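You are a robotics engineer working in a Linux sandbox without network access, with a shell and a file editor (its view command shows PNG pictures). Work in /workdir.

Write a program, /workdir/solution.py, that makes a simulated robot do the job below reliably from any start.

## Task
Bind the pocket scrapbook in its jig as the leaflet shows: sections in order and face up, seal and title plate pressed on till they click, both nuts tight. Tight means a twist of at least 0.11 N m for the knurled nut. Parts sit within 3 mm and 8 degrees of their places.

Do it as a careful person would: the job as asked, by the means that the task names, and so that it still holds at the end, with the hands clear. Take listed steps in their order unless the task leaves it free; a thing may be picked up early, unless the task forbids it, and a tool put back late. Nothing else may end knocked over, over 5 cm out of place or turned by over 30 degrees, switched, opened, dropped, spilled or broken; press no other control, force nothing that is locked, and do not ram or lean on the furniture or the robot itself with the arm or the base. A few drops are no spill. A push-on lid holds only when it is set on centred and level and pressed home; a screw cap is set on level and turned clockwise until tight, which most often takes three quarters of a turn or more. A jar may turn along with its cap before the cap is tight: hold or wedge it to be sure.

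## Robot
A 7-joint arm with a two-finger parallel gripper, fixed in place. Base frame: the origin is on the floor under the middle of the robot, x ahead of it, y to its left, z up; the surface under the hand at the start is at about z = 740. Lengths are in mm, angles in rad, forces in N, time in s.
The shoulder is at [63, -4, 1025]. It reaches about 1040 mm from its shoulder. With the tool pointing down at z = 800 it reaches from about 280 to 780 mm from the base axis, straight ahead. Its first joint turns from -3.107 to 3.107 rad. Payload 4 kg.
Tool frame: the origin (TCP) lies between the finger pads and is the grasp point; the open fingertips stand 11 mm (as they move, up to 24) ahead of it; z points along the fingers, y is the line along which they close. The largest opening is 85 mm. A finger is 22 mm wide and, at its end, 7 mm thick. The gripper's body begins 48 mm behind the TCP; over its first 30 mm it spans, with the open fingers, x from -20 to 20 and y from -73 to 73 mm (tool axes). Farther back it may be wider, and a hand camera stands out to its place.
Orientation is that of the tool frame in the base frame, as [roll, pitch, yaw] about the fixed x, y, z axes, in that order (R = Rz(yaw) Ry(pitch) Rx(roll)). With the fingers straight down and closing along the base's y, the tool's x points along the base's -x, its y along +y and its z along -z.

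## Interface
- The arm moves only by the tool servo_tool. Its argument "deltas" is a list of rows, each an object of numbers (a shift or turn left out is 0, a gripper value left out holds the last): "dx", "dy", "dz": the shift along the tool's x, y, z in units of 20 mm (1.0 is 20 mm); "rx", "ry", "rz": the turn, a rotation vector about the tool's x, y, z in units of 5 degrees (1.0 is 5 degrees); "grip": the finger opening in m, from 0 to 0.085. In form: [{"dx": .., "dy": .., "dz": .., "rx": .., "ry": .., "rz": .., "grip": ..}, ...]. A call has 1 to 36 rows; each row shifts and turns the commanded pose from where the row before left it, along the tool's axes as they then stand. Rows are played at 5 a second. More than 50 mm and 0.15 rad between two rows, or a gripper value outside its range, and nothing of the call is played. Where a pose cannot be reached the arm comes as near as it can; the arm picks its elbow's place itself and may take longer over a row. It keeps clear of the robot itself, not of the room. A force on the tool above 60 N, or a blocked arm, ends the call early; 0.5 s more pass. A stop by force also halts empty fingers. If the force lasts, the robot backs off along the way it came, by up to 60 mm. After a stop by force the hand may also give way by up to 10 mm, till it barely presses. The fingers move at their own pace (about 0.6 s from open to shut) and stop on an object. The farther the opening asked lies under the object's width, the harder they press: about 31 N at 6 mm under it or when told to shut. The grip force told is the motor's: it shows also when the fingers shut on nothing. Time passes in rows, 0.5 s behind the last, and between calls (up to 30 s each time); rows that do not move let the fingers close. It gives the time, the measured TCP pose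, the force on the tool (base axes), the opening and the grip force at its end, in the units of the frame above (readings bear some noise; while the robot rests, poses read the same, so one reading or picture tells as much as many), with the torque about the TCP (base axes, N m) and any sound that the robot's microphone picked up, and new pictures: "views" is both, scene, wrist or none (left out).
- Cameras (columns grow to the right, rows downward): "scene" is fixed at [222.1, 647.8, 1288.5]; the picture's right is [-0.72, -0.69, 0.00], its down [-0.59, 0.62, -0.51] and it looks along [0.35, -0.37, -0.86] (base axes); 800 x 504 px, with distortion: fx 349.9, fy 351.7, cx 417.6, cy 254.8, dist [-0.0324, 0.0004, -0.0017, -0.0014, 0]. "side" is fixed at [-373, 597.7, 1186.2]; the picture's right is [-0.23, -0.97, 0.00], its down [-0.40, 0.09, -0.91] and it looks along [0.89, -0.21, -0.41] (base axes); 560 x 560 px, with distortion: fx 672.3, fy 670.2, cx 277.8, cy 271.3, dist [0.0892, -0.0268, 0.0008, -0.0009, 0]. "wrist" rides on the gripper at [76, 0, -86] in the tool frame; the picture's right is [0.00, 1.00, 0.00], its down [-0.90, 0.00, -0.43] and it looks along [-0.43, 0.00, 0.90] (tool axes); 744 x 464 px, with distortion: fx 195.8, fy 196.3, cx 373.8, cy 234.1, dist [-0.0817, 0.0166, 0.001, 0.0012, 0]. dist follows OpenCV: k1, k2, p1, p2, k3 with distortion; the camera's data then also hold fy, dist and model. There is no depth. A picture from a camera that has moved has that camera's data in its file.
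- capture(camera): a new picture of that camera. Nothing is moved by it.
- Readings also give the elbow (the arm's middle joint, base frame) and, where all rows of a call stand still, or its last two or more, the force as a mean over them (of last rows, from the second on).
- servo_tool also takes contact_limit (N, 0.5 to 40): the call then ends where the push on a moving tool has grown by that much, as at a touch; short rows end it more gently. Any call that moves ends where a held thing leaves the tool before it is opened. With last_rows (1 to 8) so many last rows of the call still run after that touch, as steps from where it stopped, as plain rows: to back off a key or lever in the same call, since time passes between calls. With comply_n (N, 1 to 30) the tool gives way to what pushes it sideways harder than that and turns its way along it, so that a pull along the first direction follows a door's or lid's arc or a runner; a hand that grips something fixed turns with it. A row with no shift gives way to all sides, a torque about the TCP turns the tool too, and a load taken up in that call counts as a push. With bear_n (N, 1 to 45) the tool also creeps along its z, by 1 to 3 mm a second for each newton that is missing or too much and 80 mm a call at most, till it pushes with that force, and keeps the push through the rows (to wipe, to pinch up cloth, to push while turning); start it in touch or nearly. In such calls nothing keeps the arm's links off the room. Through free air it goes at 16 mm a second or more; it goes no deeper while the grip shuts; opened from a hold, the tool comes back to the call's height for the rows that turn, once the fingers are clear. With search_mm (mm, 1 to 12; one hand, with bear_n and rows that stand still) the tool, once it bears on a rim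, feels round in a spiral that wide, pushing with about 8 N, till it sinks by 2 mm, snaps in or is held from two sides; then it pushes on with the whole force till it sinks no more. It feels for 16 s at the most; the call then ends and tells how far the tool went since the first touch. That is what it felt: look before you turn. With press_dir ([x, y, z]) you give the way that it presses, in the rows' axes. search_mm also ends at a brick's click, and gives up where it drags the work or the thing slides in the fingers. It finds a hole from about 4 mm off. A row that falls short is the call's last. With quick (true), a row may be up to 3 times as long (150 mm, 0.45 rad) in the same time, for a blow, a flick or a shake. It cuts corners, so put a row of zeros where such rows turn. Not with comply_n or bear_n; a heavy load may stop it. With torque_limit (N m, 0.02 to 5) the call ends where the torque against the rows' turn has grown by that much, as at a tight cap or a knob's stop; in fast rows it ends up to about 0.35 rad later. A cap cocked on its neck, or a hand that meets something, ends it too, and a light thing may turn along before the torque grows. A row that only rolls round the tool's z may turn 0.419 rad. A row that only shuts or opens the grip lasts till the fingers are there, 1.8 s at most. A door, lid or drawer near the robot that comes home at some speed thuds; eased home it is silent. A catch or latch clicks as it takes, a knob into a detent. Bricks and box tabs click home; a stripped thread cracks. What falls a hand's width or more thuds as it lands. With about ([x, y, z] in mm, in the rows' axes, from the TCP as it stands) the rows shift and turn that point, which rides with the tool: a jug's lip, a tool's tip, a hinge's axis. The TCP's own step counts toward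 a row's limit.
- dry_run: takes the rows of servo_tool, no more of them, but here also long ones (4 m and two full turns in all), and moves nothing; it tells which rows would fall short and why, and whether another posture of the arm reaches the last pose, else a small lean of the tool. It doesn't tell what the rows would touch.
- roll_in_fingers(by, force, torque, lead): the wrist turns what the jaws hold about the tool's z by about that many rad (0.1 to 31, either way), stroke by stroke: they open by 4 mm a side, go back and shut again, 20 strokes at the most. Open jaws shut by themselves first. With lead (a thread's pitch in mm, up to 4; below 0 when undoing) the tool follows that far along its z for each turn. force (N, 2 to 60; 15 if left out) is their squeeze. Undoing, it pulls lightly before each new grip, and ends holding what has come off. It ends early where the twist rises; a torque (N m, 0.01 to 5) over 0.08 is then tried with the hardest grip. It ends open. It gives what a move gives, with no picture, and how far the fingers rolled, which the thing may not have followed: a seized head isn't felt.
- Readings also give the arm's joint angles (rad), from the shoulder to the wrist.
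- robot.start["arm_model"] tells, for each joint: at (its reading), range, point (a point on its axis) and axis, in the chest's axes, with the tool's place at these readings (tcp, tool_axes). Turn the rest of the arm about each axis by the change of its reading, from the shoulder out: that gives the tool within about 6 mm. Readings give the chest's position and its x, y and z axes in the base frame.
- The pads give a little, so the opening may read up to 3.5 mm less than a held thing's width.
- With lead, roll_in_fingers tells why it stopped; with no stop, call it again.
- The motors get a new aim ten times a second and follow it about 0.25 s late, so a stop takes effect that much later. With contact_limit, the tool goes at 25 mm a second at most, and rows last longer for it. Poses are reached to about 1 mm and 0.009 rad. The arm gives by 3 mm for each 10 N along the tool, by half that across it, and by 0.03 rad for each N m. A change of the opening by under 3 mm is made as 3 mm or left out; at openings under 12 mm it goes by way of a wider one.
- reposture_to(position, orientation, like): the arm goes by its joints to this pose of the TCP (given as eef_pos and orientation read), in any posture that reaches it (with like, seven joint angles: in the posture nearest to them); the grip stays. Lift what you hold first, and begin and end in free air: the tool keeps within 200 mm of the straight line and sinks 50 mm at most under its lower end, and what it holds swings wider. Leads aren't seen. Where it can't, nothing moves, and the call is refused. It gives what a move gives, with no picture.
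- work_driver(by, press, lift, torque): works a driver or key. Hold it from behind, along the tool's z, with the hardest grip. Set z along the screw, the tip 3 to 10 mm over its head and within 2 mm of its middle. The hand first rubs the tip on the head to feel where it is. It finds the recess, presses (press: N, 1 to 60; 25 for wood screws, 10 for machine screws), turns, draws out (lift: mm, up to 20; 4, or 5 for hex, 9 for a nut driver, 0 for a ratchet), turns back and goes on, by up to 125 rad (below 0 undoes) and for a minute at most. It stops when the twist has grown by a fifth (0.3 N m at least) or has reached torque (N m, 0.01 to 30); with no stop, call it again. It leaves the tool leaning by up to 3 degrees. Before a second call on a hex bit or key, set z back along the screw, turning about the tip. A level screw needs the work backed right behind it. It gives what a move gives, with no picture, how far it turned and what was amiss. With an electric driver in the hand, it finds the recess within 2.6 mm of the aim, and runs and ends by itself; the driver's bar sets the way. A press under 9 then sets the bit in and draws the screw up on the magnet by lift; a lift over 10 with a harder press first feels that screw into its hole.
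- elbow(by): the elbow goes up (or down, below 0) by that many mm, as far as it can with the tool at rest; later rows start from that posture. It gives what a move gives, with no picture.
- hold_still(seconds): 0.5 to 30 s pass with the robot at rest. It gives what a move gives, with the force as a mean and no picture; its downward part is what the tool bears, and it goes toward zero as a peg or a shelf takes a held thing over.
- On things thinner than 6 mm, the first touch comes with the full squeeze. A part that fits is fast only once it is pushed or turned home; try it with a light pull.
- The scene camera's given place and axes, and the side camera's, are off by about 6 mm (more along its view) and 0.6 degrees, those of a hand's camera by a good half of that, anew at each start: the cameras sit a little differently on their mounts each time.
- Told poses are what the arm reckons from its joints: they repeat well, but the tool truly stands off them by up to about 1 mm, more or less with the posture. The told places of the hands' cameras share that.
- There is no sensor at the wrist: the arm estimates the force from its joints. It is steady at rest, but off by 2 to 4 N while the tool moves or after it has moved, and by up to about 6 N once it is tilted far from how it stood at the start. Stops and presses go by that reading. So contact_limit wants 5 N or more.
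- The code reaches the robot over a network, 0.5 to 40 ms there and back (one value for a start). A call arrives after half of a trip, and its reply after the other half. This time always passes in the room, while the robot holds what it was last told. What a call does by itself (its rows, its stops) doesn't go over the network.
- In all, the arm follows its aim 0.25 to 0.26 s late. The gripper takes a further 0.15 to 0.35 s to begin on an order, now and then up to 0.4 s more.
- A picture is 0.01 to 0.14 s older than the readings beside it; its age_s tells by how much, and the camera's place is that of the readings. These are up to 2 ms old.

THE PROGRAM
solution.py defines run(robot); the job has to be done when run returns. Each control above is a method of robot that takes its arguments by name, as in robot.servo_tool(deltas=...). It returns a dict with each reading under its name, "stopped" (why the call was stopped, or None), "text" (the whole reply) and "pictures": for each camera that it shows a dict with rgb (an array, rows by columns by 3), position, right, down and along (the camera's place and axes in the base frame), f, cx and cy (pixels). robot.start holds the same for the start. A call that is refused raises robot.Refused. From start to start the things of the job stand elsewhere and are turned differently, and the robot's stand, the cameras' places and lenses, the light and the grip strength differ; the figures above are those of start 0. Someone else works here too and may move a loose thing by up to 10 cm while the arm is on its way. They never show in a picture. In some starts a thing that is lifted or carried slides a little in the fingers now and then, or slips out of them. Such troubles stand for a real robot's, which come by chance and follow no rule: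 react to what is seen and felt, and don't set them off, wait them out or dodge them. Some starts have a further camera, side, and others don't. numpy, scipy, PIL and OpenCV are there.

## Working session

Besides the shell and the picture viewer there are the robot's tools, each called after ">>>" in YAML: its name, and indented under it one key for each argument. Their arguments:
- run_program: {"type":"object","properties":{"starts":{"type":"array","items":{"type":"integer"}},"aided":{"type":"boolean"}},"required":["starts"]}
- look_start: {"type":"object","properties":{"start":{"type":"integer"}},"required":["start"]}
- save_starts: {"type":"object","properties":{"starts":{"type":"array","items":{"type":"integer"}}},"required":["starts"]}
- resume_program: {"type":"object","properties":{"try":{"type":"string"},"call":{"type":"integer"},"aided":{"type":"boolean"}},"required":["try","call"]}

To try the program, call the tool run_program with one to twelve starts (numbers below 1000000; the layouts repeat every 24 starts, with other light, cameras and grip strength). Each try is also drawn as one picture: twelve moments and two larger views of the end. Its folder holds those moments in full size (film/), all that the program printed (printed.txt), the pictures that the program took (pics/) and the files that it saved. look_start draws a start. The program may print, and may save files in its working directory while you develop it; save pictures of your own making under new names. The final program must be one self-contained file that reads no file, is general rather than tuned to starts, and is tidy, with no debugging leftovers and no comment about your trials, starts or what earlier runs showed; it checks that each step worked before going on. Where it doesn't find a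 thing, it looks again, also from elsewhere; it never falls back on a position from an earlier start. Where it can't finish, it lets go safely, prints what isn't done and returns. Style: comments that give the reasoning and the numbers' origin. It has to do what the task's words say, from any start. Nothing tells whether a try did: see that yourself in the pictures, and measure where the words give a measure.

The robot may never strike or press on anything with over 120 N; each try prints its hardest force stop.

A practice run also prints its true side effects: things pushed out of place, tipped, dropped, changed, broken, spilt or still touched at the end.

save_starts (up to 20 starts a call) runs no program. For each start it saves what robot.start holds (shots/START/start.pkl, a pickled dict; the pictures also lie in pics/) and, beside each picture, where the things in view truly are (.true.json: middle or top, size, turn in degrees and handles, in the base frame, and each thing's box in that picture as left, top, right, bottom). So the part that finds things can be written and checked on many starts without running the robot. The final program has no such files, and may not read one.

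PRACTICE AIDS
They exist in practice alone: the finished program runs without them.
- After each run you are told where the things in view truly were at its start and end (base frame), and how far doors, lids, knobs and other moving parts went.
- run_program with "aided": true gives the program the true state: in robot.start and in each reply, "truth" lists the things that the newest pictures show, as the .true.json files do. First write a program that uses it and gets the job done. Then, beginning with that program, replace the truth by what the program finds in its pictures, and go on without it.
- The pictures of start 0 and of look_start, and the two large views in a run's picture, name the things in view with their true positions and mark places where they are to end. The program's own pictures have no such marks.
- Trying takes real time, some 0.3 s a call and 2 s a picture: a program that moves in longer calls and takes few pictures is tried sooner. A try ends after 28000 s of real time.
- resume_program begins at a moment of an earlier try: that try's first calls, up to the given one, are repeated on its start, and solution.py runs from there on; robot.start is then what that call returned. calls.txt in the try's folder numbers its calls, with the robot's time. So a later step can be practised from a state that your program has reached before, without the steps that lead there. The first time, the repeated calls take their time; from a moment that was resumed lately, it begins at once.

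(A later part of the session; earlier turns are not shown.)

```bash
cd /workdir; cat src/60_job.py
```

```text
# ---------------------------------------------------------------- the job

OVER_POSTS = JIG_TOP + POST_HEIGHT + 14  # the height at which the empty fingers cross the table
# Places for the TCP in the jig's frame. From 150 mm up the camera shows 300 mm to either side, and from 110 mm
# before the TCP to 185 mm behind it.
RACK_LOOKOUTS = [(-215, -120, 150), (-215, 10, 150), (215, 10, 150), (215, -120, 150)]
LOOKOUTS = [(0, -130, 150), (0, 50, 150), (-270, 50, 160), (-290, -130, 160), (250, -130, 150), (250, 50, 150),
            (0, -60, 230), (-300, -40, 230)]
# From lower down the hand shades what the light burns out.
LOW_LOOKOUTS = [(x, y, 105) for y, way in ((-190, 1), (-70, -1), (50, 1)) for x in range(-340, 341, 136)[::way]]
FIRST_LOOK = {BACK: (-215, -120, 0), PLATE: (0, -130, 0), SEAL: (0, -130, 0)}  # where the kit lays them out
# Sideways shifts (mm) for further tries at a seat, a little under the 1.3 mm that the posts' cones take up.
# Along the jaws comes first, since they centre a part across.
NUDGES = [(0, 0, 0), (0, 0, 0), (0, -1.1, 0), (0, 1.1, 0), (-1.1, 0, 0), (1.1, 0, 0)]
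# The same for a nut, in the tool's axes.
NUT_NUDGES = [0 * UP] + [mm * heading(math.radians(degrees)) for mm, turns in (
    (1.3, (0, 180, 90, 270)), (2.2, (0, 180, 45, 225, 135, 315, 90, 270))) for degrees in turns]
TIGHT = 0.11  # N m
NUT_TORQUE = 1.55 * TIGHT
NUT_PITCH = 1.0  # mm a turn
GATE = 165.0  # mm from its seat, a carried part is clear of the book even if that was moved by 100 mm


class Job:
    def __init__(self, robot):
        self.arm = Arm(robot)
        self.book = self.stock = None
        self.grasp = self.track = None  # the grasp in use, and what was known of the held part
        self.held = self.seen = None  # that part's pose in the tool frame, and its pose as the camera shows it
        self.spin = 0.0  # of its seat
        self.searched = []  # the places from which the part in work has been looked for
        self.dragged = []  # the pose that a part had before each drag, and the way that it was drawn
        self.book_views = []  # of the book as it is now
        self.wary = True  # whether pictures past the held part are believed when they don't show the book

    # ------------------------------------------------------------ getting about

    def travel(self, goal, **options):
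        """With empty fingers: up, across above the posts, and down."""
        tips = box_corners((-FINGER_HALF, FINGER_HALF), (-45, 45), (fingertip(0),))
        corners = [pose.shifted(max(OVER_POSTS - pose(tips)[:, 2].min(), 0) * UP) for pose in (self.arm.aim, goal)]
        if options and corners[0].p[2] > self.arm.aim.p[2] + 10:  # the fingers move only once they are clear
            self.arm.move(corners[0])
        self.arm.move(*corners, goal, **options)

    def lowest(self, tool):
        """The least height of the TCP at which the hand and its load pass this place."""
        part = self.grasp.part
        points = tool(np.vstack([hand_points(round(self.arm.opening)), self.held(part.underside())]))
        # A small part can't tip far. It goes lower over the table, so as not to tumble away if it falls.
        over_table = RAILS + (12 if part.small else Section.thick + Section.sag)
        floor = np.maximum(self.book.height_at(points, part.sag / 4) + part.sag, over_table)
        return tool.p[2] + (floor - points[:, 2]).max()

    def carry(self, goal):
        """Takes the held part straight to the goal, low over the table and in steps over the book."""
        start = self.arm.aim
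        floor = min(start.p[2], goal.p[2])
        corners = [start.at_height(max(self.lowest(start), floor))] * 2
        poses = [corners[-1]] + between(corners[-1], goal, 4.0)
        for before, after in zip(poses, poses[1:]):
            old, new = corners[-1].p[2], max(self.lowest(after), floor)
            if abs(new - old) > 2:  # the arm cuts a step's upper corner unless it rests there
                corners += [(before if new > old else after).at_height(z) for z in (old, max(old, new), new)]
        self.arm.move(*corners, goal.at_height(corners[-1].p[2]), goal)

    def look_from(self, place):
        layout = self.stock.layout if self.stock else self.book.pose
        self.travel(Pose(layout(place), downward(layout.yaw + math.pi / 2)), grip=0)
        return self.arm.look()

    def lookout(self, point, offset=(0, 0, 0)):
        """The place that has the camera 190 mm over the point, so that the fingers hide nothing."""
        x, y, z = self.stock.layout.local(point) + offset
        return x, min(y - 70, 90), max(z, 0) + 100

    def look_closely(self, point, offset=(0, 0, 0)):
        return self.look_from(self.lookout(point, offset))

    # ------------------------------------------------------------ finding the jig

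    def jig_guesses(self, views):
        """Likely poses of the jig, best first. Its y points away from the robot, as the leaflet shows it."""
        fits = []
        for view in views:
            plan = Plan(view, at_height(view.camera.p, JIG_TOP + BRACKET_HEIGHT), 650, 2.0)
            flat = JIG_BRACKETS + JIG_PLATE
            fits += [(plan.score(flat, pose), pose) for pose in plan.matches(flat, half_turn(4), 0.3, 40, 3)]
        poses = [Pose.level(at_height(pose.p, JIG_TOP), pose.yaw) for _, pose in sorted(fits, key=lambda f: -f[0])]
        return [pose.spun(math.pi * (pose.local(SHOULDER)[1] > 0)) for pose in poses
                if 300 < level_gap(pose.p, SHOULDER) < REACH]

    def find_jig(self):
        arm = self.arm
        home, views = arm.pose.p, [View(arm.robot.capture(camera="scene")["pictures"]["scene"]), arm.look()]
        for roll in (None, 0.0, 1.6, -1.6):
            if roll is not None:
                arm.straighten(home)
                self.travel(Pose(arm.aim.p, downward(bearing(home - SHOULDER) + roll)))
                views = [arm.look()]
            for guess in self.jig_guesses(views)[:2]:
                arm.straighten(guess.p)  # the arm may start with its elbow swung out, or too near a wall to roll there
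                self.book = Book(guess)
                high = self.look_from((0, -60, 200))
                for pose in self.jig_guesses([high])[:1]:
                    if self.calibrate(pose, high):
                        self.stock = Stock(self.book, table_colour(high, self.book.pose))
                        self.stock.note_bare(high)
                        return
        raise Setback("the jig is not in sight")

    def calibrate(self, guess, high):
        """Pictures of the jig from several sides and heights give both its pose and the camera's true mount."""
        fit = Fit([high], jig_shape, guess, (10, 10, 15, 0.002, 0.002, 0.1), (8, 5, 3, 2, 1.5))
        if fit.support < 0.5:
            return False
        away, views = bearing(guess.p - SHOULDER), [high]
        for degrees, height in ((90, 105), (30, 105), (-30, 105), (-90, 105), (-90, 40), (30, 40)):
            self.travel(Pose(guess.p + height * UP, downward(away + math.radians(degrees))), grip=70 * (height < 50))
            views.append(self.arm.look())
        fit = Fit(views, jig_shape, guess, (10, 10, 0.1, 0.002, 0.002, 0.1), (12, 8, 5, 3, 2, 1.5), np.zeros(6))
        if fit.support < 0.5:
            return False
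        self.arm.mount = fit.mount
        self.book.stand_at(fit.pose)
        return True

    # ------------------------------------------------------------ finding parts

    def rests(self, part):
        """The heights that a part may lie on."""
        rests = [TABLE, RAILS] if part is not BACK else [TABLE + 1, RAILS, RAILS + 10]  # it may lie aslant
        if part.perches and self.stock.last_seen and level_gap(self.stock.last_seen.p, self.book.pose.p) < 130:
            rests += list(np.arange(JIG_TOP + self.book.top, JIG_TOP - 5, -12))
            rests += [JIG_TOP + (self.book.top + POST_HEIGHT) / 2] * (not part.small)  # propped on the posts
        return rests

    def survey_boards(self):
        """Sees every board from close by, and again from other sides while it isn't clear which is which."""
        stock = self.stock
        for place in RACK_LOOKOUTS:
            view = self.look_from(place)
            stock.note(view, BOARDS[0], view.camera.p, 260, [RAILS])
            stock.note_bare(view)
        tracks = stock.named(BOARDS[0]).values()
        for offset in ((0, 0, 0), (-30, 25, 0), (30, 25, 0), (0, 55, 0)):  # the hand's shadow moves along
            for track in sorted(tracks, key=lambda track: -stock.layout.local(track.pose.p)[0]):
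                view = self.look_closely(track.pose.p, offset)
                track.strikes += track not in stock.note(view, BOARDS[0], track.pose.p, 130, [RAILS])
            tracks = stock.unclear()
        view = self.look_from(LOOKOUTS[0])
        stock.note(view, PLATE, stock.layout(FIRST_LOOK[PLATE]), 100, [RAILS])
        stock.note_racks()
        for track in stock.named(PLATE).values():
            stock.note_tray(track.pose)

    def find(self, part):
        """The part's form and track. If it has none, looks round where it was last, then all over the table."""
        stock, last = self.stock, self.stock.last_seen
        start = last.p if last else stock.layout(FIRST_LOOK.get(part, (0, 50, 0)))
        places = [self.lookout(start, offset) for offset in ((0, 0, 0), (-60, -25, 0), (60, 25, 0)) if last]
        places += sorted(LOOKOUTS, key=lambda place: level_gap(stock.layout(place), start) + 3 * place[2]) + LOW_LOOKOUTS
        for place in places:
            if place not in self.searched and not stock.likeliest(part):
                self.searched.append(place)
                view = self.look_from(place)
                for form in (part, *part.upset) if part in stock.disturbed else (part,):
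                    stock.note(view, form, view.camera.p, 1.8 * min(place[2], 160), self.rests(form))
        if not stock.likeliest(part):
            self.searched, stock.last_seen = [], last or Pose(start, stock.layout.R)
            stock.start_over(part)
            raise Missing(f"the {part.name} is not in sight")
        return stock.likeliest(part)

    # ------------------------------------------------------------ taking and setting down

    def plan(self, part, track):
        """A grasp for the part; None if there is none, or if three have failed where it lies."""
        if part is STRIP:
            self.stock.note_stand(track.pose)
        relief = Relief(self.stock, track.pose.p)
        return choose_grasp(part, track.pose, self.stock, relief, track.failed) if len(track.failed) < 3 else None

    def glimpse(self, part, track, grasp):
        """A picture from the start of the grasp's way in, if that bears the track out. Otherwise it counts against it."""
        stock, planned, view = self.stock, track.pose, None
        try:
            if grasp:
                self.travel(grasp.way_in(planned)[0], grip=grasp.opening)
            picture = self.arm.look() if grasp else self.look_closely(planned.p)
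            if track in stock.note(picture, part, planned.p, 130, [planned.p[2] - part.thick]):
                view = picture
        finally:  # also where the hand didn't get there
            if view is None:
                track.strikes += 2
                track.failed += [(grasp.over(planned), grasp.opening)] if grasp else []
                stock.last_seen = stock.last_seen or planned
        return view

    def close_in(self, wanted):
        """Comes to 30 mm over the part with a grasp for it. It is looked at anew, for it may have been moved."""
        arm, stock = self.arm, self.stock
        for _ in range(12):
            part, track = self.find(wanted)
            planned, grasp = track.pose, self.plan(part, track)
            views = [self.glimpse(part, track, grasp)]
            if views[0] is None:
                continue
            if stock.likeliest(wanted) != (part, track) or not alike(track.pose, planned, 6, 0.12):
                continue
            if grasp:
                arm.move(grasp.over(track.pose, 30))
            views.append(arm.look() if grasp else self.look_closely(planned.p, (45, 20, -15)))
            fit = part.locate(views, track.pose)
            track.pose = fit.pose
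            if part.small:  # its height is told poorly, but it can't lie under the floor of a rack or of the tray
                floor = min(Relief(stock, fit.pose.p).at(fit.pose.p), TRAY)
                track.pose = fit.pose = fit.pose.along_sight(views[0].camera.p, max(fit.pose.p[2], floor + part.thick))
            if part in BOARDS:
                track.learn(*looks(views[1], fit.pose, stock.table))
            final = self.plan(part, track)
            # A false grip on the book, or a false drag, would do harm, so these take a surer fit.
            harmless = final and self.book.height_at(fit.pose.p) < JIG_TOP + 6
            if stock.last_seen and part.wrong_side(views, fit.pose):
                track.strikes += 2
            elif fit.quality < part.least + (0 if harmless else 0.18):
                track.strikes += 1
            elif stock.likeliest(wanted) != (part, track):
                continue
            elif not final:
                self.drag(part, track)
            else:
                if not alike(final.over(fit.pose, 30), arm.aim, 25, 0.3):
                    self.travel(final.way_in(fit.pose)[0], grip=final.opening)
                arm.move(final.over(fit.pose, 30), grip=final.opening)
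                return track, final
        raise Setback(f"found no way to take the {wanted.name}")

    def reach_down(self, track, grasp):
        """Lowers the open fingers round the part. False if they land on something too high for a grip."""
        arm, part = self.arm, grasp.part
        arm.settle(grasp.over(track.pose, grasp.stroke + 8), within=0.8)
        growth = fingertip(grasp.width) - fingertip(grasp.opening)  # the fingers reach farther as they shut
        # Pictures tell heights only to 3 mm, so fingertips that may end just over something feel for it.
        beyond = 11 if part.small else (growth + 8) * (grasp.cover < 6 or bool(self.stock.last_seen))
        if part in (PLATE, SEAL) and part not in self.stock.disturbed:
            beyond = 0  # its stand is narrower than itself
        touched = arm.feel(grasp.over(track.pose, -beyond), step=3 if beyond else 5)
        height = track.pose.local(arm.pose.p)[2] - grasp.tool.p[2] + growth  # at which shut fingers would touch
        if part.small:
            if touched and height + grasp.room > 4.5:
                return False
            track.pose = track.pose.shifted(touched * (height + grasp.room) * UP)
            arm.move(grasp.over(track.pose))
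        elif touched or beyond:
            if touched and height > grasp.cover:
                return False
            arm.move(grasp.over(track.pose, touched * max(height + 0.5, min(grasp.room - 4, 0))))
        return True

    def grip_on(self, track, grasp):
< truncated lines 264-547 >
...a picture past the held part shows the book where it was. If not, the hand goes to look for it."""
        fit = self.book.fit([self.past_load(view)], self.book.pose)
        if not self.wary or fit.shown < 0.15 or self.book.bears_out(fit):
            return True
        self.arm.rise(12, step=6)
        self.wary = self.refind_book()
        return False

    # ------------------------------------------------------------ building the book

    def offer(self, part, height, nudge=(0, 0, 0)):
        """Holds the part this high over its seat, lined up with it; returns the tool's pose at the seat."""
        arm, book = self.arm, self.book

        def seated():
            return self.tool_for(book.seat(part).shifted(book.pose.R @ nudge).spun(self.spin))

        if not self.grasp:
            self.measure_book(part)
            self.fetch(part)
            self.wary, way = True, at_height(seated().p - arm.aim.p, 0)
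            if np.linalg.norm(way) > GATE:
                gate = seated().shifted(-GATE * unit(way))
                self.carry(gate.at_height(self.lowest(gate)))
            self.book_is_there(arm.look())
        for _ in range(3):
            self.fetch(part)
            tool = seated().shifted(height * UP)
            self.carry(tool.at_height(max(tool.p[2] + 3, min(self.lowest(tool), tool.p[2] + 8))))
            view = arm.look()
            self.check_hold(view)
            if self.book_is_there(view):
                arm.settle(seated().shifted(height * UP))
                return seated()
        raise Setback("the book doesn't stay in its place")

    def short_of(self, seated):
        return self.arm.pose.p[2] - seated.p[2]

    def lay_back_cover(self):
        arm, book = self.arm, self.book
        for nudge in NUDGES:
            seated = self.offer(BACK, BRACKET_HEIGHT + 3, 0.7 * np.array(nudge))
            if arm.feel(seated.shifted(-6 * UP), step=2) and self.short_of(seated) < 2.8:
                break
            arm.rise(12)
        else:
            raise Setback("the back cover doesn't go between the brackets")
        self.let_go()
        fit = BACK.fit(self.view_book(BACK), book.seat(BACK), ASKEW)
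        # On a bracket's top one side would lie 5 mm high, a tilt of 0.045 at the least.
        if fit.quality < BACK.least or not alike(fit.pose, book.seat(BACK), 2.5, 0.025):
            self.stock.put(BACK, self.track, fit.pose)
            raise Setback("the back cover doesn't lie between the brackets")
        book.layers.append(BACK)
        book.stand_at(fit.pose)

    def slide_on(self, part):
        arm, free = self.arm, POST_HEIGHT - self.book.top
        for nudge in NUDGES:
            seated = self.offer(part, free + 3, nudge)
            # A board that misses one post only turns between the fingers, and too lightly to be felt.
            if arm.feel(seated.shifted((free - 6) * UP), step=2) or self.check_hold(view := arm.look()):
                arm.rise(12, step=6)
                self.check_hold(arm.look())
            elif self.book_is_there(view):
                break
        else:
            raise Setback(f"the {part.name} doesn't go onto the posts")
        # The fingertips reach under the part, so it slides the last few mm by itself.
        tips = seated(hand_points(round(arm.opening)))[:, 2].min()
        arm.feel(seated.shifted(max(JIG_TOP + self.book.top + 1 - tips, 0) * UP), step=5)
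        self.let_go()

    def lies_home(self, part):
        """Whether a board lies flat in the book. One that has stuck on the posts is pushed down."""
        book = self.book
        for _ in range(3):
            views, seat = self.view_book(part), book.seat(part)
            fit = part.on_book(views, seat)
            if fit.support < 0.4 or not book.on_posts(part, fit.pose):
                return False
            if alike(fit.pose, seat, 2.2, 0.05):
                return True
            # The pictures show it stuck, or leave it open whether this is the board beneath.
            height = self.push_down(book.pose((POSTS[0, 0] + 3, 0, book.top + part.thick)), [10])
            if height < 2:
                return height > -0.7 * part.thick
        return False

    def fell_home(self, part):
        """Whether a board that left the fingers over the posts has gone down on them, and not beside them."""
        book, stock, last = self.book, self.stock, self.stock.last_seen
        if self.grasp or not last or not book.on_posts(part, last):
            return False
        for track in stock.note(self.look_closely(last.p), part, last.p, 130, self.rests(part)):
            if book.on_posts(part, track.pose):
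                stock.forget(part, track)
            elif track.quality > 0.68 and stock.likeliest(part) == (part, track):
                return False
        return self.lies_home(part)

    def thread(self, part):
        """Gets a board or the strip onto the posts and down."""
        if not self.fell_home(part):
            self.slide_on(part)
            self.stock.last_seen = self.book.seat(part)
            if not self.lies_home(part):
                self.refind_book()
                raise Setback(f"the {part.name} doesn't lie flat in the book")
        self.book.layers.append(part)

    def touch(self, point):
        """Comes down on a point of the book with shut fingers; returns how much higher they meet it."""
        arm, self.book_views = self.arm, []
        tool = Pose(point + fingertip(0) * UP, downward(bearing(arm.aim.R[:, 0])))
        self.travel(tool.at_height(OVER_POSTS + fingertip(0)), grip=0)
        arm.feel(tool.shifted(-4 * UP), step=3)
        return self.short_of(tool)

    def push_down(self, point, forces):
        """Presses on a point of the book, harder and harder until a click is heard. Returns what touch does."""
        height = self.touch(point)
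        for force in forces:
            if not self.arm.clicked:
                self.arm.bear(force)
        self.arm.rise(15)
        return height

    def look_at_seal(self):
        """The pose of the seal in its frame. With the fingers hanging beside the book, the camera gets near it."""
        seat, R = self.book.seat(SEAL), downward(self.book.pose.yaw + math.pi / 2)
        self.travel(Pose(seat.p + 60 * UP - R @ CAMERA_ON_HAND, R), grip=50)
        view = self.arm.look()
        if SEAL.likeness(view, seat) < 0.5:
            raise Setback("the seal doesn't lie face up in its frame")
        return SEAL.close_up(view, seat)

    def align_seal(self, grasp):
        """Takes the seal again where it lies askew, and turns it by strokes that keep the fingers off the posts."""
        arm, seat = self.arm, self.book.seat(SEAL)
        for _ in range(4):
            pose = self.look_at_seal()
            error = wrap(pose.yaw - seat.yaw)
            if abs(error) < math.radians(4.5) and level_gap(pose.p, seat.p) < 2.2:
                return
            strokes = math.ceil(abs(error) / math.radians(55)) or 1
            for point in [pose.p] + [seat.p] * (strokes - 1):
                # Higher than before, so that the jaws close on the seal and not on the frame.
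                start, end = (grasp.over(Pose.level(p, seat.yaw + way * error / strokes / 2), 3)
                              for p, way in ((point, 1), (seat.p, -1)))
                self.travel(start.shifted(12 * UP), grip=grasp.opening)
                arm.feel(start)
                arm.grip(SEAL.width - 10)
                arm.rise(4)
                arm.settle(end.shifted(4 * UP))
                arm.feel(end, step=2)
                arm.grip(grasp.opening)
        raise Setback("the seal doesn't stay upright in its frame")

    def press_on(self, part):
        """The fingers can't follow an emblem into its frame, so they set it there and then press on its top."""
        arm, book = self.arm, self.book
        for _ in range(3):
            seated = self.offer(part, 6)
            arm.clicked = False
            if arm.feel(seated.shifted(-12 * UP), step=2):
                break
            arm.rise(26)
        else:
            raise Setback(f"the {part.name} doesn't meet the front cover")
        grasp = self.grasp
        self.let_go()
        self.stock.last_seen = book.seat(part)
        if part is SEAL:
            self.align_seal(grasp)
        self.push_down(book.seat(part).p, (12, 24, 33))  # a push fit takes 30 N at the most
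        if not arm.clicked:
            raise Setback(f"the {part.name} doesn't click")
        arm.clicked = False
        book.emblems.append(part)

    def set_nut(self):
        """Sets a nut on the next post, where it drops 5 mm over the cone before its thread takes.

        Once it has dropped it must not be lifted, for it would take the light book along. So the post's tip is first
        felt with the nut's face: that height tells a drop, however the nut sits in the fingers.
        """
        arm, free = self.arm, POST_HEIGHT - self.book.top
        seated = self.offer(NUT, free + 8)
        aside = seated.shifted(seated.R @ (0, 5.3, 0))
        arm.move(aside.shifted((free + 8) * UP))
        if not arm.feel(aside, step=2) or self.short_of(seated) < free - 3.5:
            raise Setback("the nut meets no post")
        tip = seated.at_height(arm.pose.p[2])
        for nudge in NUT_NUDGES:
            tool = tip.shifted(tip.R @ nudge)
            arm.move(arm.aim.at_height(tip.p[2] + 3))
            arm.settle(tool.shifted(3 * UP))
            if arm.feel(tool.shifted(-free * UP), step=2):
                arm.bear(8)
            if self.short_of(tip) < -8:  # both ends look alike, but wrong way up it slides right down the post
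                arm.move(arm.aim.at_height(tip.p[2] + 5), step=3)
                self.set_right()
                raise Setback("the nut's thread doesn't take")
            if self.short_of(tip) < -2.5:
                self.stock.last_seen = arm.pose @ self.held
                self.let_go()
                return
        raise Setback("the nut doesn't go onto its post")

    def round_post(self, point):
        """The tool's pose for turning a nut. The fingers sweep over the seal, which stands 4 mm over the strip."""
        height = JIG_TOP + self.book.top + 7 + fingertip(NUT.width)
        # A stroke turns the hand clockwise by 2.4 rad. Near the last joint's end the hand would wander and tip the book.
        return Pose(at_height(point, height), downward(bearing(point - SHOULDER) + 1.0))

    def nut_is_on(self):
        """Whether the nut that was last seen over the next post is on it. The jaws tell by its width."""
        arm, last, post = self.arm, self.stock.last_seen, self.book.seat(NUT).p
        if self.grasp or not last or level_gap(last.p, post) > 4:
            return False
        self.push_down(post, [8])
        self.travel(self.round_post(post).shifted(25 * UP), grip=30)
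        arm.feel(self.round_post(post), step=5)
        arm.grip(NUT.width - 4)
        found = arm.opening > NUT.width - 2.5
        arm.grip(26)
        return found

    def screw_on_nut(self):
        arm, book, stock = self.arm, self.book, self.stock
        if not self.nut_is_on():
            self.set_nut()
        post, felt = book.seat(NUT).p, stock.last_seen.p
        for _ in range(7):  # it takes six turns
            tool = self.round_post((post + felt) / 2)
            arm.move(arm.aim.at_height(tool.p[2] + 15), step=8)
            arm.raise_elbow()
            arm.move(tool.shifted(15 * UP))
            arm.settle(tool)
            arm.roll(by=10, lead=NUT_PITCH, torque=NUT_TORQUE)
            felt, stopped = arm.pose.p, arm.stopped
            arm.grip(26)  # a stiff nut can leave the jaws shut
            if stopped:
                break
        slipped_at = re.search(r"at about ([\d.]+) N m", stopped)
        twist = NUT_TORQUE if "torque asked" in stopped else float(slipped_at[1]) if slipped_at else 0.0
        if twist < 1.2 * TIGHT or self.touch(post) > 2.5:
            raise Setback("the nut isn't tight")
        arm.rise(15)
        book.nuts.append(POSTS[len(book.nuts)])
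        stock.disturbed.discard(NUT)

    # ------------------------------------------------------------ setbacks

    def recover(self):
        """After a setback: notes where a lost part went, lifts the hand clear, and sets down what it holds."""
        arm, strained, self.book_views = self.arm, self.arm.strained or self.arm.flipped(), []
        if self.grasp and (not self.holding() or "left the tool" in arm.stopped):
            self.stock.last_seen, self.grasp = arm.pose @ self.held, None
        if not self.grasp and arm.reply["grip_force"] > 3:  # jaws that have shut on a post would lift the book
            arm.grip(arm.opening + 10)
        with contextlib.suppress(Setback):
            clear = self.lowest(arm.aim) if self.grasp else OVER_POSTS + fingertip(0)
            arm.feel(arm.aim.at_height(max(clear, arm.aim.p[2])), step=5)
            if strained:
                arm.move(arm.aim.at_height(SHOULDER[2] - 40))
        if strained or arm.strained:
            arm.straighten()
        if self.grasp:
            self.set_aside()

    def attempt(self, step, *arguments):
        """Tries a step until it works. Returns None then, and otherwise what stood in its way."""
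        patience = 12
        while patience > 0:
            try:
                step(*arguments)
                self.stock.last_seen = None
                return None
            except Exception as setback:  # a call that is refused, or a fit with no solution, is one too
                reason = str(setback)
                patience -= 4 if isinstance(setback, Missing) else 1
            for _ in range(3):
                    self.recover()
                    break
        return reason

    def withdraw(self):
        """Lets go of what the hand may still hold, once that rests on something, and lifts the hand clear."""
        with contextlib.suppress(Setback):
            if self.grasp:
                self.arm.feel(self.arm.aim.at_height(TABLE), step=5)
                self.let_go()
        with contextlib.suppress(Setback):
            self.arm.move(self.arm.aim.at_height(max(self.arm.aim.p[2], OVER_POSTS + 100)))


def run(robot):
    job = Job(robot)
    steps = [("finding the jig", job.find_jig), ("back cover", job.lay_back_cover),
             ("telling the sections apart", job.survey_boards),
             *((board.name, job.thread, board) for board in BOARDS),
             ("title plate", job.press_on, PLATE), ("seal", job.press_on, SEAL), ("brass strip", job.thread, STRIP),
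             ("first nut", job.screw_on_nut), ("second nut", job.screw_on_nut)]
    trouble = None
    while steps and not (trouble := job.attempt(*steps[0][1:])):
        steps.pop(0)
    job.withdraw()
    print(f"Stopped, as {trouble}. Not done: {', '.join(step[0] for step in steps)}." if steps else "The scrapbook is bound.")
```

```bash
cd /workdir; sed -n 260,550p src/60_job.py
```

```text
            arm.move(grasp.over(track.pose, touched * max(height + 0.5, min(grasp.room - 4, 0))))
        return True

    def grip_on(self, track, grasp):
        """Shuts the fingers on the part that they stand over. False if they don't get round it."""
        arm = self.arm
        track.failed.append((grasp.over(track.pose), grasp.opening))
        if self.reach_down(track, grasp):
            arm.grip(grasp.width - 10)
            if max(grasp.width - 3.5, 1) < arm.opening < grasp.part.width + 2:
                return True
            arm.grip(grasp.opening)
            self.stock.disturbed.add(grasp.part)  # it may have rolled over between the jaws
        arm.move(grasp.over(track.pose, 40), step=15)
        return False

    def lift(self, track, grasp):
        arm, stock, part = self.arm, self.stock, grasp.part
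        self.searched = []
        self.grasp, self.track, self.held = grasp, track, arm.pose.inverse() @ track.pose
        self.held.p[1] = grasp.tool.inverse().p[1]  # the jaws centre it
        self.seen = self.held
        stock.forget(part, track)
        if part is PLATE and part not in stock.disturbed:
            stock.note_tray(track.pose)
        stock.disturbed.add(part)
        self.check_hold(arm.look(), first=True)
        arm.move(arm.aim.at_height(max(self.lowest(arm.aim), arm.aim.p[2] + 8)), step=10)

    def take(self, part):
        for _ in range(8):
            track, grasp = self.close_in(part)
            if self.grip_on(track, grasp):
                return self.lift(track, grasp)
        track.strikes += 1
        raise Setback(f"the fingers don't get round the {part.name}")

    def holding(self):
        return self.grasp is not None and self.arm.opening > self.grasp.width - 6

    def check_hold(self, view, first=False):
        """Sees how the part sits in the fingers. True if it has slid along them or turned between them."""
        arm, part = self.arm, self.grasp.part
        if not self.holding():
            raise Setback(f"the {part.name} has left the fingers")
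        before, pads = arm.pose @ self.seen, self.seen.local((0, 0, fingertip(part.width) - 8))
        fit = steady = part.fit([view], before, JUST_GRIPPED if first else UNMOVED, NEARBY[not first:])
        for gain in (0.15, 0.05):  # the second search goes on from where the first ended
            moved = part.in_jaws(view, before if fit is steady else fit.pose, self.grasp.side, pads)
            if moved.support < fit.support + gain:
                break
            fit = moved
        if fit.support < 0.4:
            if part.small or part.lean:  # the fingers shade or hide it, and it can't be far off while they hold it
                return False
            raise Setback(f"the {part.name} sits askew in the fingers")
        seen = arm.pose.inverse() @ fit.pose
        # The camera sees a held part from the side. A small one was better seen from above, before the grip.
        if fit is not steady or (not part.small and (first or not alike(fit.pose, before, 1.0, 0.02))):
            self.held, self.seen = seen @ self.seen.inverse() @ self.held, seen
        elif first:
            self.seen = seen
        return not alike(fit.pose, before, 1.5, 0.03)

    def tool_for(self, pose):
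        return pose @ self.held.inverse()

    def let_go(self):
        opening, self.grasp = self.grasp.opening, None
        self.arm.grip(opening)

    def spare_places(self):
        """Level poses for the held part with nothing near them: on the racks first, and the nearest first."""
        part, stock = self.grasp.part, self.stock
        rest = RAILS if part.half[1] > 40 else RACK_FLOOR  # a shorter part fits between a row's rails
        racks = [rack.at_height(rest + part.thick) @ Pose(slot) for rack in stock.racks for slot in RACK_SLOTS]
        table = [Pose.level(at_height(point, TABLE + part.thick), stock.layout.yaw) for point in stock.bare]
        taken = [track.pose.p for _, track in stock.lying()]
        for poses in (racks, table):
            for pose in sorted(poses, key=lambda pose: level_gap(pose.p, self.arm.pose.p)):
                if (all(level_gap(pose.p, point) > 75 for point in taken)
                        and not self.book.height_at(pose(part.underside()), 20).any()):
                    yield pose

    def put_down(self, pose, back=Pose(0 * UP)):
        arm, tool = self.arm, self.tool_for(pose)
        self.carry(tool.at_height(max(self.lowest(tool), tool.p[2] + 5)))
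        arm.feel(tool.shifted(-4 * UP), step=4)
        self.let_go()
        arm.move(arm.aim @ back, (arm.aim @ back).shifted(30 * UP), step=20)

    def set_aside(self):
        """Sets the held part down, best where an upright hand can take it to the book."""
        part, stock = self.grasp.part, self.stock
        spins = (0.0, math.pi) if len(part.spins) <= 2 else part.spins[::3]
        poses = (pose.spun(spin) for pose in self.spare_places() for spin in spins)
        poses = list(itertools.islice((pose for pose in poses if in_reach(self.tool_for(pose))
                                       and in_reach(self.tool_for(pose).shifted(30 * UP))), 150))
        # It may come to lie a little farther off than meant.
        farther = [pose.shifted(8 * unit(at_height(pose.p - SHOULDER, 0))) for pose in poses]
        handy = (pose for pose, far in zip(poses, farther) if choose_grasp(part, far, stock, Relief(stock, far.p), most=25))
        pose = next(handy, poses[0] if poses else self.track.pose)
        self.put_down(pose)
        stock.put(part, self.track, pose)

    def fits_book(self):
        """Finds the turn of the held part's seat that the wrist can reach. False if the grip doesn't allow any."""
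        part, seat = self.grasp.part, self.book.seat(self.grasp.part)
        spun = self.grasp.spin_for(seat)
        if spun is None:
            return False
        self.spin, tool = spun.yaw - seat.yaw, self.tool_for(spun)
        tips = spun.local(tool((0, 0, fingertip(part.width))))[2] + part.thick
        leans = np.degrees(np.abs(stance(tool)[1][:2]))
        return all(leans < (part.most_roll + 3, part.most_pitch + 4)) and (tips > -2 or not part.small)

    def fetch(self, part):
        """Gets the part into an upright hand, if need be by setting it down and taking it again."""
        for _ in range(4):
            if not self.grasp:
                self.take(part)
            if self.grasp.part is not part:
                self.set_right()
            elif self.fits_book():
                return
            else:
                self.set_aside()
        raise Setback(f"found no grip on the {part.name} that fits into the book")

    def roomy_place(self, lean, *other_holds):
        """A pose for the held part at a spare place, turned by lean, that leaves the hand room with each hold."""
        part, opening = self.grasp.part, self.grasp.opening
        points = hand_points(opening)
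        body = points[points[:, 2] < -40]
        for place in self.spare_places():
            relief, away = Relief(self.stock, place.p), bearing(place.p - SHOULDER)
            for degrees, sense in itertools.product(either_way(30, 60, 90, 120), (-1, 1)):
                R = turn((away + math.radians(degrees)) * UP) @ turn(sense * np.r_[lean, 0]) @ turn(-self.grasp.side * UP)
                pose = Pose(place.p, R).shifted(relief.depth(Pose(place.p, R)(part.corners())) * UP)
                if pose(part.corners())[:, 2].min() > RAILS + 1:  # it would lie on something else
                    continue
                tools = [pose @ hold for hold in (self.held.inverse(), *other_holds)]
                # The fingers may touch down. The body keeps 5 mm over all, and over the rim that the table may have.
                lift = max(0.0, *(max(relief.depth(tool(points)), relief.depth(tool(body)) + 5,
                                      RAILS + 5 - tool(body)[:, 2].min()) for tool in tools))
                tools = [tool.shifted(lift * UP) for tool in tools]
                # A leaning part may fall the last bit, as it has to fall over anyway.
                if (lift < (17 if any(lean) else 1) and crowding(tools, opening, place.p, self.stock, 0) < 20
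                        and all(in_reach(tool.shifted(rise * UP)) for tool in tools for rise in (0, 40))):
                    return pose.shifted(lift * UP)
        raise Setback(f"found no place to turn the {part.name}")

    def set_right(self):
        """Sets a part that has fallen the wrong way up down at such a lean that it falls the right way."""
        form, track = self.grasp.part, self.track
        if max(form.lean) > 1.3:  # over the table the hand leans by 1.3 rad at most, and by 0.7 toward its camera
            grasp, pose = Grasp(form, self.grasp.side, -40, 0, 0, form.slack), next(self.spare_places(), track.pose)
            grasp.keep_clear(pose, Relief(self.stock, pose.p))
            pose = self.roomy_place((0, 0), grasp.tool)
            self.put_down(pose)
            self.stock.put(form, track, pose)
            self.arm.move(grasp.over(pose, 30))
            if not self.grip_on(track, grasp):
                return
            self.lift(track, grasp)
        # A board falls toward the hand, which has to draw back from under it.
        back = Pose(-max(form.half) * 1.7 * UP * isinstance(form, Overturned))
        pose = self.roomy_place(form.lean, self.held.inverse() @ back)
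        self.put_down(pose, back)
        self.stock.last_seen = pose
        self.arm.rise(120)
        self.arm.straighten()

    def drag_ends(self, part, pose, relief):
        """The poses to which the part can slide without pushing anything, first those where it can be taken."""
        stock, ends, others = self.stock, [], []
        here = stock.layout.local(pose.p)[1]
        # As a last resort it may brush along an edge, which guides it.
        for eighth, (inset, cost) in itertools.product(range(8), ((2.5, 0), (max(0.3 * min(part.half), 5), 200))):
            way = heading(pose.yaw + eighth * math.pi / 4)
            if any(alike(pose, start, part.spacing / 2, 0.2) and way @ unit(tried) > 0.9 for start, tried in self.dragged):
                continue
            for end in list(relief.slide(part, pose, way, inset))[4::5]:
                if min(here - 15, -110) < stock.layout.local(end.p)[1] < max(here + 15, 130):  # well on the table
                    ends.append((cost + level_gap(end.p, pose.p) + 30 * (eighth % 4 > 0) + 400 * end.tilt, end))
        for _, end in sorted(ends, key=lambda pair: pair[0]):
            if choose_grasp(part, end, stock, relief, most=90):
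                yield end
            else:
                others.append(end)
        yield from sorted(others, key=lambda end: 400 * end.tilt + level_gap(end.p, SHOULDER) / 4)

    def wipe_for(self, part, pose, end, opening, relief):
        """The tool's pose with the fingertips on the part, from where they can draw it to end; None if there is none."""
        way = at_height(end.p - pose.p, 0)
        # Pressed near its high edge, a leaning part would take along what it leans on.
        spots = [-unit(pose.R[2] * (1, 1, 0))] * (pose.tilt > 0.04) + [np.zeros(3), unit(way) @ pose.R]
        spots += [heading(angle) for angle in 2 * half_turn(45)] * part.small
        yaws = [bearing(pose.p - SHOULDER), *(pose.yaw + 2 * half_turn(45))]  # in a gap, the fingers line up with it
        for yaw, spot, degrees in itertools.product(yaws, spots, range(0, 51, 10)):
            spot, R = 0.6 * spot * (*part.half, 0), downward(yaw) @ turn((0, math.radians(degrees), 0))
            start = Pose(pose(spot) - R @ (-FINGER_HALF * (degrees > 0), 0, fingertip(opening)), R)
            shifts = [50 * UP, end(spot) - pose(spot), *np.linspace(0, way, round(np.linalg.norm(way) / 12) + 1)]
            tools = [start.shifted(shift) for shift in shifts]
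            if all(map(in_reach, tools)) and crowding(tools[:3], opening, pose(spot), self.stock, 5) < 20:
                hand = np.vstack([tool(hand_points(opening)) for tool in tools])
                # A touch from the side is enough to tip the book, so the hand keeps 5 mm off it.
                if (relief.depth(hand) < (1.5 if part.small else 10)
                        and np.all(self.book.height_at(hand, 5) <= np.maximum(hand[:, 2], JIG_TOP + BRACKET_HEIGHT))):
                    return start
        return None

    def drag(self, part, track):
        """Draws a part that no grasp gets at to where one does, by fingertips pressed on its face."""
        arm, stock, pose = self.arm, self.stock, track.pose
        opening, relief = 20 if min(part.half) > 20 else 0, Relief(stock, pose.p)
        on_book = part.small and self.book.height_at(pose.p)  # the light book would slide along
        for end in () if on_book else self.drag_ends(part, pose, relief):
            if start := self.wipe_for(part, pose, end, opening, relief):
                way = at_height(end.p - pose.p, 0)
                self.dragged.append((pose, way))
                self.travel(start.shifted(50 * UP), grip=opening)
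                # Fingers that stop much higher than the part was seen have met something else.
                if arm.feel(start.shifted(-12 * UP), step=4) and self.short_of(start) < (4 if part.small else 10):
                    arm.wipe(way, 9.0)
                arm.rise(30)
                stock.forget(part, track)
                stock.last_seen, self.searched = end, []
                return
        track.strikes += 1
        track.failed.clear()

    # ------------------------------------------------------------ keeping track of the book

    def placing_poses(self, part):
        """Poses over the book with the hand turned as it is when it sets this part."""
        book = self.book.pose
        return [Pose(at_height(book.p, OVER_POSTS + 20), book.R @ downward(side)) for side in part.sides]

    def view_book(self, part):
        """Looks at the book from two sides. With the hand turned as it is for the part, the arm's errors cancel."""
        arm, poses = self.arm, self.placing_poses(part)
        if any(alike(arm.aim.at_height(pose.p[2]), pose, 45, 0.6) for pose in poses) and arm.opening > 20:
            arm.move(arm.aim.at_height(poses[0].p[2]), step=20)
        else:
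            self.travel(min(poses, key=lambda pose: abs(stance(pose)[0])), grip=70)
        first = arm.look()
        aside = min((arm.aim.R[:, 1], -arm.aim.R[:, 1]), key=lambda way: way @ self.book.pose.R @ (1, 1, 0))
        arm.move(arm.aim.shifted(45 * aside - 30 * arm.aim.R[:, 0]))
        self.book_views = [first, arm.look()]
        return self.book_views

    def measure_book(self, part):
        book = self.book
        for _ in range(2):
            if not any(alike(view.tool, pose, 45, 0.6) for view in self.book_views for pose in self.placing_poses(part)):
                self.view_book(part)
            fit = book.fit(self.book_views, book.pose)
            if book.bears_out(fit):
                book.stand_at(fit.pose)
                return
            self.refind_book()

    def past_load(self, view):
        if self.grasp:
            view.blank((self.arm.pose @ self.held)(self.grasp.part.corners()))
        return view

    def refind_book(self):
        """Looks for the book from high up and from two sides. True if someone has moved it."""
        arm, book = self.arm, self.book
        before, R = book.pose, arm.aim.R if self.grasp else downward(book.pose.yaw + math.pi / 2)
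        self.book_views = []
        for height in (OVER_POSTS + 55, OVER_POSTS + 55, OVER_POSTS + 130):
            arm.move(arm.aim.at_height(height))
            expected, views = book.pose, []
            for side in (-50, 50):
                arm.move(Pose(at_height(expected.p + R @ (-85, side, 0), height), R))
                views.append(self.past_load(arm.look()))
            fit = book.search(views)
            if fit.support > 0.5:
                book.stand_at(fit.pose)
                if level_gap(fit.pose.p, expected.p) < 15:
                    return not alike(book.pose, before, 3, 0.04)
        raise Setback("the book is not in sight")

    def book_is_there(self, view):
        """Whether a picture past the held part shows the book where it was. If not, the hand goes to look for it."""
        fit = self.book.fit([self.past_load(view)], self.book.pose)
        if not self.wary or fit.shown < 0.15 or self.book.bears_out(fit):
            return True
```

```bash
cd /workdir; sed -n 320,440p runs/070_start284/log.txt | cut -c1-230
```

```text
[976 c626 v183]  TOUCH 1.2
[977 c627 v183] == screw_on_nut cpu 84
[980 c631 v185]   bookfit 2 [-0.39 -0.98] -0.3 sup 0.7 shown 0.88
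[984 c633 v186]   note nut [('(-60.9,156.6,750.4 y-0.3 t0.0)', 0.75)]
[985 c635 v187]   locate q 0.78 (-60.9,156.6,750.5 y-0.2 t0.0) from (-60.9,156.6,750.4 y-0.3 t0.0)
[986 c636 v187]  grasp nut (-60.9,156.6,750.5 y-0.2 t0.0) side 0 lean [0. 0.] roll -68 cover 9.0 open 30 at [0. 0.] doubt 5.1
[990 c638 v187]   feel reach_down True above goal 8.7 side [0.2  0.12] F [0.6, -1.4, 2.7]
[991 c639 v187]   reach_down True (-60.9,156.6,750.3 y-0.2 t0.0) over goal 0.2
[992 c640 v187]   grip 6 14.8 [0.2, -0.6, 0.8]
[992 c641 v188]   hold [-0.22  0.   -0.12] [-0.2  -0.29 -0.39] seen [-0.88 -0.14 -0.12] sup 0.91 0.87 op 14.8
[997 c644 v189]   bookfit 1 [ 1.1  -0.77] -0.2 sup 0.73 shown 0.11
[998 c645 v189] STOP stopped in row 6: the held thing left the tool; the commanded pose is now the measured one (-47.6,95.1,797.1 y60.6 t0.4) [0.1, 0.0, 0.4] 6.4
[998 c645 v189] SETBACK stopped in row 6: the held thing left the tool; the commanded pose is now the measured one
[998 c645 v189]  recover NoneType (-47.6,95.1,797.1 y60.6 t0.4) 6.4
[1005 c650 v191]   bookfit 2 [0.06 0.26] -0.0 sup 0.74 shown 0.89
[1008 c652 v192]   note nut []
[1008 c652 v192]   note tipped nut [('(-53.5,84.5,755.4 y61.7 t0.0)', 0.89), ('(-21.7,50.7,826.5 y92.2 t0.0)', 0.7)]
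[1013 c654 v193]   note tipped nut [('(-53.0,84.9,755.4 y63.5 t0.0)', 0.95)]
[1015 c656 v194]   locate q 0.93 (-52.9,84.9,755.4 y63.3 t0.0) from (-53.0,84.9,755.4 y63.5 t0.0)
[1015 c656 v194]  DRAG tipped nut (-52.9,84.9,755.4 y63.3 t0.0)
[1018 c657 v194]   elbow -0.41
[1025 c661 v194]   feel drag True above goal 11.3 side [ 0.37 -0.56] F [1.8, -1.1, 1.2]
[1027 c662 v194]   wiped [11.15 22.38  0.  ] (-47.4,109.5,768.0 y153.1 t10.0) [1.6, -0.7, -1.5]
[1034 c668 v195]   note tipped nut [('(-19.4,48.4,826.5 y92.5 t0.0)', 0.83)]
[1036 c670 v196]   locate q 0.75 (-19.2,45.3,815.4 y88.2 t0.0) from (-19.4,48.4,826.5 y92.5 t0.0)
[1039 c672 v196]  grasp nut (-19.2,45.3,815.4 y88.2 t0.0) side 0 lean [ 0. 35.] roll 29 cover 2.3 open 30 at [6. 0.] doubt 3.4
[1044 c674 v196]   feel reach_down True above goal 7.1 side [ 0.58 -1.16] F [0.2, -0.1, 0.5]
[1045 c675 v196]   reach_down True (-19.2,45.3,812.6 y88.2 t0.0) over goal -0.4
[1046 c676 v196]   grip 6 16.0 [2.2, -0.4, -0.8]
[1046 c677 v197]   hold [-0.48  0.    0.1 ] [ 0.07 -0.11  0.12] seen [-0.07 -0.05  0.07] sup 0.72 0.72 op 16.0
[1048 c678 v197]  SET RIGHT
[1048 c678 v197]   roomy (121.2,-11.8,762.7 y136.2 t60.2) tool (109.8,-0.9,779.9 y136.2 t25.3) 89.0
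[1049 c679 v197] STOP stopped in row 6: the held thing left the tool; the commanded pose is now the measured one (3.2,31.1,873.5 y96.6 t24.5) [0.4, 0.8, -1.2] 6.0
[1049 c679 v197] SETBACK stopped in row 6: the held thing left the tool; the commanded pose is now the measured one
[1049 c679 v197]  recover NoneType (3.2,31.1,873.5 y96.6 t24.5) 6.0
[1055 c684 v199]   bookfit WEAK 2 [ 0.16 -0.04] -0.3 sup 0.29 shown 0.89
[1055 c684 v199]  REFIND BOOK
[1059 c689 v201]   search (6.1,15.2,760.1 y-6.6 t0.0) 0.53 1.0
[1068 c694 v203]   search (6.0,15.0,760.1 y-6.7 t0.0) 0.54 1.0
[1076 c698 v205]   bookfit 2 [ 0.56 -0.44] -0.2 sup 0.52 shown 0.88
[1078 c700 v206]   note nut [('(-52.0,85.1,750.5 y-0.3 t0.0)', 0.76), ('(22.1,36.7,821.5 y-0.3 t0.0)', 0.6), ('(-64.7,-135.1,750.4 y-0.3 t0.0)', 0.54)]
[1078 c700 v206]   note tipped nut []
[1088 c702 v207]   note nut [('(-51.7,86.5,750.5 y-0.3 t0.0)', 0.8)]
[1090 c704 v208]   locate q 0.8 (-51.7,86.5,750.5 y-0.2 t0.0) from (-51.7,86.5,750.5 y-0.3 t0.0)
[1091 c705 v208]  grasp nut (-51.7,86.5,750.5 y-0.2 t0.0) side 0 lean [0. 0.] roll -65 cover 9.0 open 30 at [0. 0.] doubt 4.0
[1093 c707 v208]   feel reach_down True above goal 26.7 side [0.45 0.05] F [1.0, -0.3, 2.6]
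[1093 c707 v208]   reach_down False (-51.7,86.5,750.5 y-0.2 t0.0) over goal 15.7
[1097 c711 v209]   note nut [('(-52.1,86.1,750.5 y-0.2 t0.0)', 0.88)]
[1099 c713 v210]   locate q 0.87 (-52.1,86.1,750.5 y-0.3 t0.0) from (-52.1,86.1,750.5 y-0.2 t0.0)
[1100 c714 v210]  grasp nut (-52.1,86.1,750.5 y-0.3 t0.0) side 0 lean [0. 0.] roll -65 cover 9.0 open 21 at [0. 0.] doubt 2.5
[1102 c716 v210]   feel reach_down True above goal 27.3 side [-0.13  0.86] F [1.7, -1.8, 1.4]
[1102 c716 v210]   reach_down False (-52.1,86.1,750.5 y-0.3 t0.0) over goal 16.3
[1106 c720 v211]   note nut [('(-52.1,86.3,750.4 y-0.2 t0.0)', 0.88)]
[1106 c720 v211]   elbow 0.37
[1109 c723 v212]   locate q 0.83 (-52.0,86.3,750.5 y-0.2 t0.0) from (-52.1,86.3,750.4 y-0.2 t0.0)
[1110 c724 v212]  grasp nut (-52.0,86.3,750.5 y-0.2 t0.0) side 345 lean [0. 0.] roll -80 cover 9.0 open 30 at [0. 0.] doubt 2.4
[1114 c727 v212]   feel reach_down True above goal 26.6 side [0.72 0.28] F [1.0, -0.4, 0.1]
[1114 c727 v212]   reach_down False (-52.0,86.3,750.5 y-0.2 t0.0) over goal 15.6
[1120 c731 v213]   note nut [('(-52.1,86.3,750.5 y-0.3 t0.0)', 0.88), ('(65.3,-16.7,750.6 y-0.3 t0.0)', 0.65)]
[1122 c733 v214]   locate q 0.77 (-52.1,86.3,750.5 y-0.3 t0.0) from (-52.1,86.3,750.5 y-0.3 t0.0)
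[1122 c733 v214]  DRAG nut (-52.1,86.3,750.5 y-0.3 t0.0)
[1128 c735 v214]   feel drag True above goal 12.3 side [-0.21  0.49] F [0.1, -1.0, 1.2]
[1130 c736 v214]   wiped [-25.   0.   0.] (-82.0,87.0,767.9 y64.7 t0.1) [2.6, 0.6, -0.7]
[1135 c740 v215]   note nut []
[1138 c742 v216]   note nut [('(22.4,36.5,821.5 y-0.3 t0.0)', 0.6)]
[1139 c744 v217]   locate q 0.55 (22.4,36.4,819.9 y-0.3 t0.0) from (22.4,36.5,821.5 y-0.3 t0.0)
[1142 c746 v218]   note nut []
[1145 c748 v219]   note nut [('(10.1,37.7,819.9 y-0.3 t0.0)', 0.62), ('(22.4,36.2,819.9 y-0.3 t0.0)', 0.6)]
[1148 c750 v220]   note nut []
[1152 c752 v221]   note nut [('(10.1,37.7,819.9 y-0.3 t0.0)', 0.62)]
[1155 c754 v222]   note nut []
[1158 c756 v223]   note nut [('(9.9,37.5,819.9 y-0.3 t0.0)', 0.63)]
[1160 c758 v224]   locate q 0.6 (9.9,37.5,819.2 y-0.3 t0.0) from (9.9,37.5,819.9 y-0.3 t0.0)
[1166 c760 v225]   note nut []
[1172 c762 v226]   note nut []
[1178 c764 v227]   note nut [('(11.3,37.3,819.9 y-0.3 t0.0)', 0.7)]
[1178 c764 v227] SETBACK found no way to take the nut
[1178 c764 v227]  recover NoneType (-33.6,68.1,918.2 y-30.2 t0.2) 30.0
[1184 c769 v229]   bookfit 2 [-0.05 -0.2 ] 0.1 sup 0.53 shown 0.89
[1186 c771 v230]   note nut [('(-58.1,85.7,750.5 y-0.3 t0.0)', 0.87), ('(86.6,41.1,750.5 y-0.3 t0.0)', 0.53)]
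[1186 c771 v230]   note tipped nut []
[1193 c773 v231]   note nut [('(-57.4,86.0,750.5 y-0.3 t0.0)', 0.87)]
[1194 c775 v232]   locate q 0.79 (-57.4,86.0,750.5 y-0.3 t0.0) from (-57.4,86.0,750.5 y-0.3 t0.0)
[1196 c776 v232]  grasp nut (-57.4,86.0,750.5 y-0.3 t0.0) side 15 lean [0. 0.] roll -50 cover 9.0 open 30 at [0. 0.] doubt 2.7
[1198 c778 v232]   feel reach_down True above goal 26.4 side [-0.07  0.57] F [1.6, -0.4, 1.8]
[1198 c778 v232]   reach_down False (-57.4,86.0,750.5 y-0.3 t0.0) over goal 15.4
[1203 c782 v233]   note nut [('(-57.2,85.6,750.4 y-0.3 t0.0)', 0.87)]
[1204 c784 v234]   locate q 0.75 (-57.2,85.6,750.5 y-0.2 t0.0) from (-57.2,85.6,750.4 y-0.3 t0.0)
[1206 c785 v234]  grasp nut (-57.2,85.6,750.5 y-0.2 t0.0) side 330 lean [0. 0.] roll -95 cover 9.0 open 30 at [0. 0.] doubt 2.7
[1209 c787 v234]   feel reach_down True above goal 8.7 side [-0.06  0.54] F [3.8, 1.0, 1.2]
[1210 c788 v234]   reach_down True (-57.2,85.6,750.3 y-0.2 t0.0) over goal 0.0
[1211 c789 v234]   grip 6 15.2 [3.6, 1.9, -0.9]
[1211 c790 v235]   hold [ 0.26 -0.15 -0.02] [ 0.02 -0.01  0.04] seen [-0.58 -0.08  0.13] sup 0.53 0.49 op 15.2
[1212 c792 v236]   bookfit 1 [0.01 0.49] 0.2 sup 0.59 shown 0.79
[1220 c794 v237]   hold [ 0.26 -0.15 -0.02] [ 0.02 -0.01  0.04] seen [-0.58 -0.08  0.13] sup 0.71 0.64 op 15.2
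[1220 c794 v237]   bookfit 1 [-0.27  0.44] -0.2 sup 0.55 shown 0.85
[1223 c797 v237]   offer (0, 0, 0) (-17.0,-18.4,854.3 y53.0 t0.1) goal (-16.7,-18.5,836.8 y53.2 t0.0)
[1226 c799 v237]   feel set_nut True above goal 10.4 side [0.28 0.14] F [2.7, -1.2, 1.9]
[1230 c802 v237]   feel set_nut True above goal 5.8 side [-0.06 -0.32] F [1.2, -0.4, 1.9]
[1231 c803 v237]   bear 8 (-16.8,-18.7,842.9 y53.1 t0.2) [0.0, -2.4, 8.0] False
[1274 c808 v237]   roll (-16.9,-17.2,842.7 y-99.0 t0.3) [0.18, 0.05, 0.08] op 25.2 sw 0.35 j7 -2.374 ['fingers rolled: 10.001', 'strokes: 4']
[1322 c816 v237]   roll (-17.3,-16.5,841.6 y-99.3 t0.7) [-0.19, 0.28, -0.14] op 24.0 sw 0.33 j7 -2.391 ['fingers rolled: 10.001', 'strokes: 4']
[1372 c824 v237]   roll (-19.1,-15.7,841.3 y-99.0 t0.5) [0.17, 0.05, 0.08] op 24.4 sw 0.33 j7 -2.395 ['fingers rolled: 10.001', 'strokes: 4']
[1429 c833 v237] STOP the twist at the wrist rose to the torque asked for (-18.3,-11.8,843.7 y12.2 t0.3) [1.9, 1.2, -0.6] 24.0
[1429 c833 v237]   roll (-18.3,-11.8,843.7 y12.2 t0.3) [-0.27, 0.14, -0.02] op 24.0 sw -0.04 j7 -0.78 ['fingers rolled: 8.901', 'strokes: 5', 'stopped: the twist at the wrist rose to the torque asked for']
[1434 c837 v237]   feel touch True above goal 5.0 side [-0.15  0.34] F [0.3, -0.7, 0.2]
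[1434 c837 v237]  TOUCH 1.0
[1437 c839 v237] END cpu 119
```

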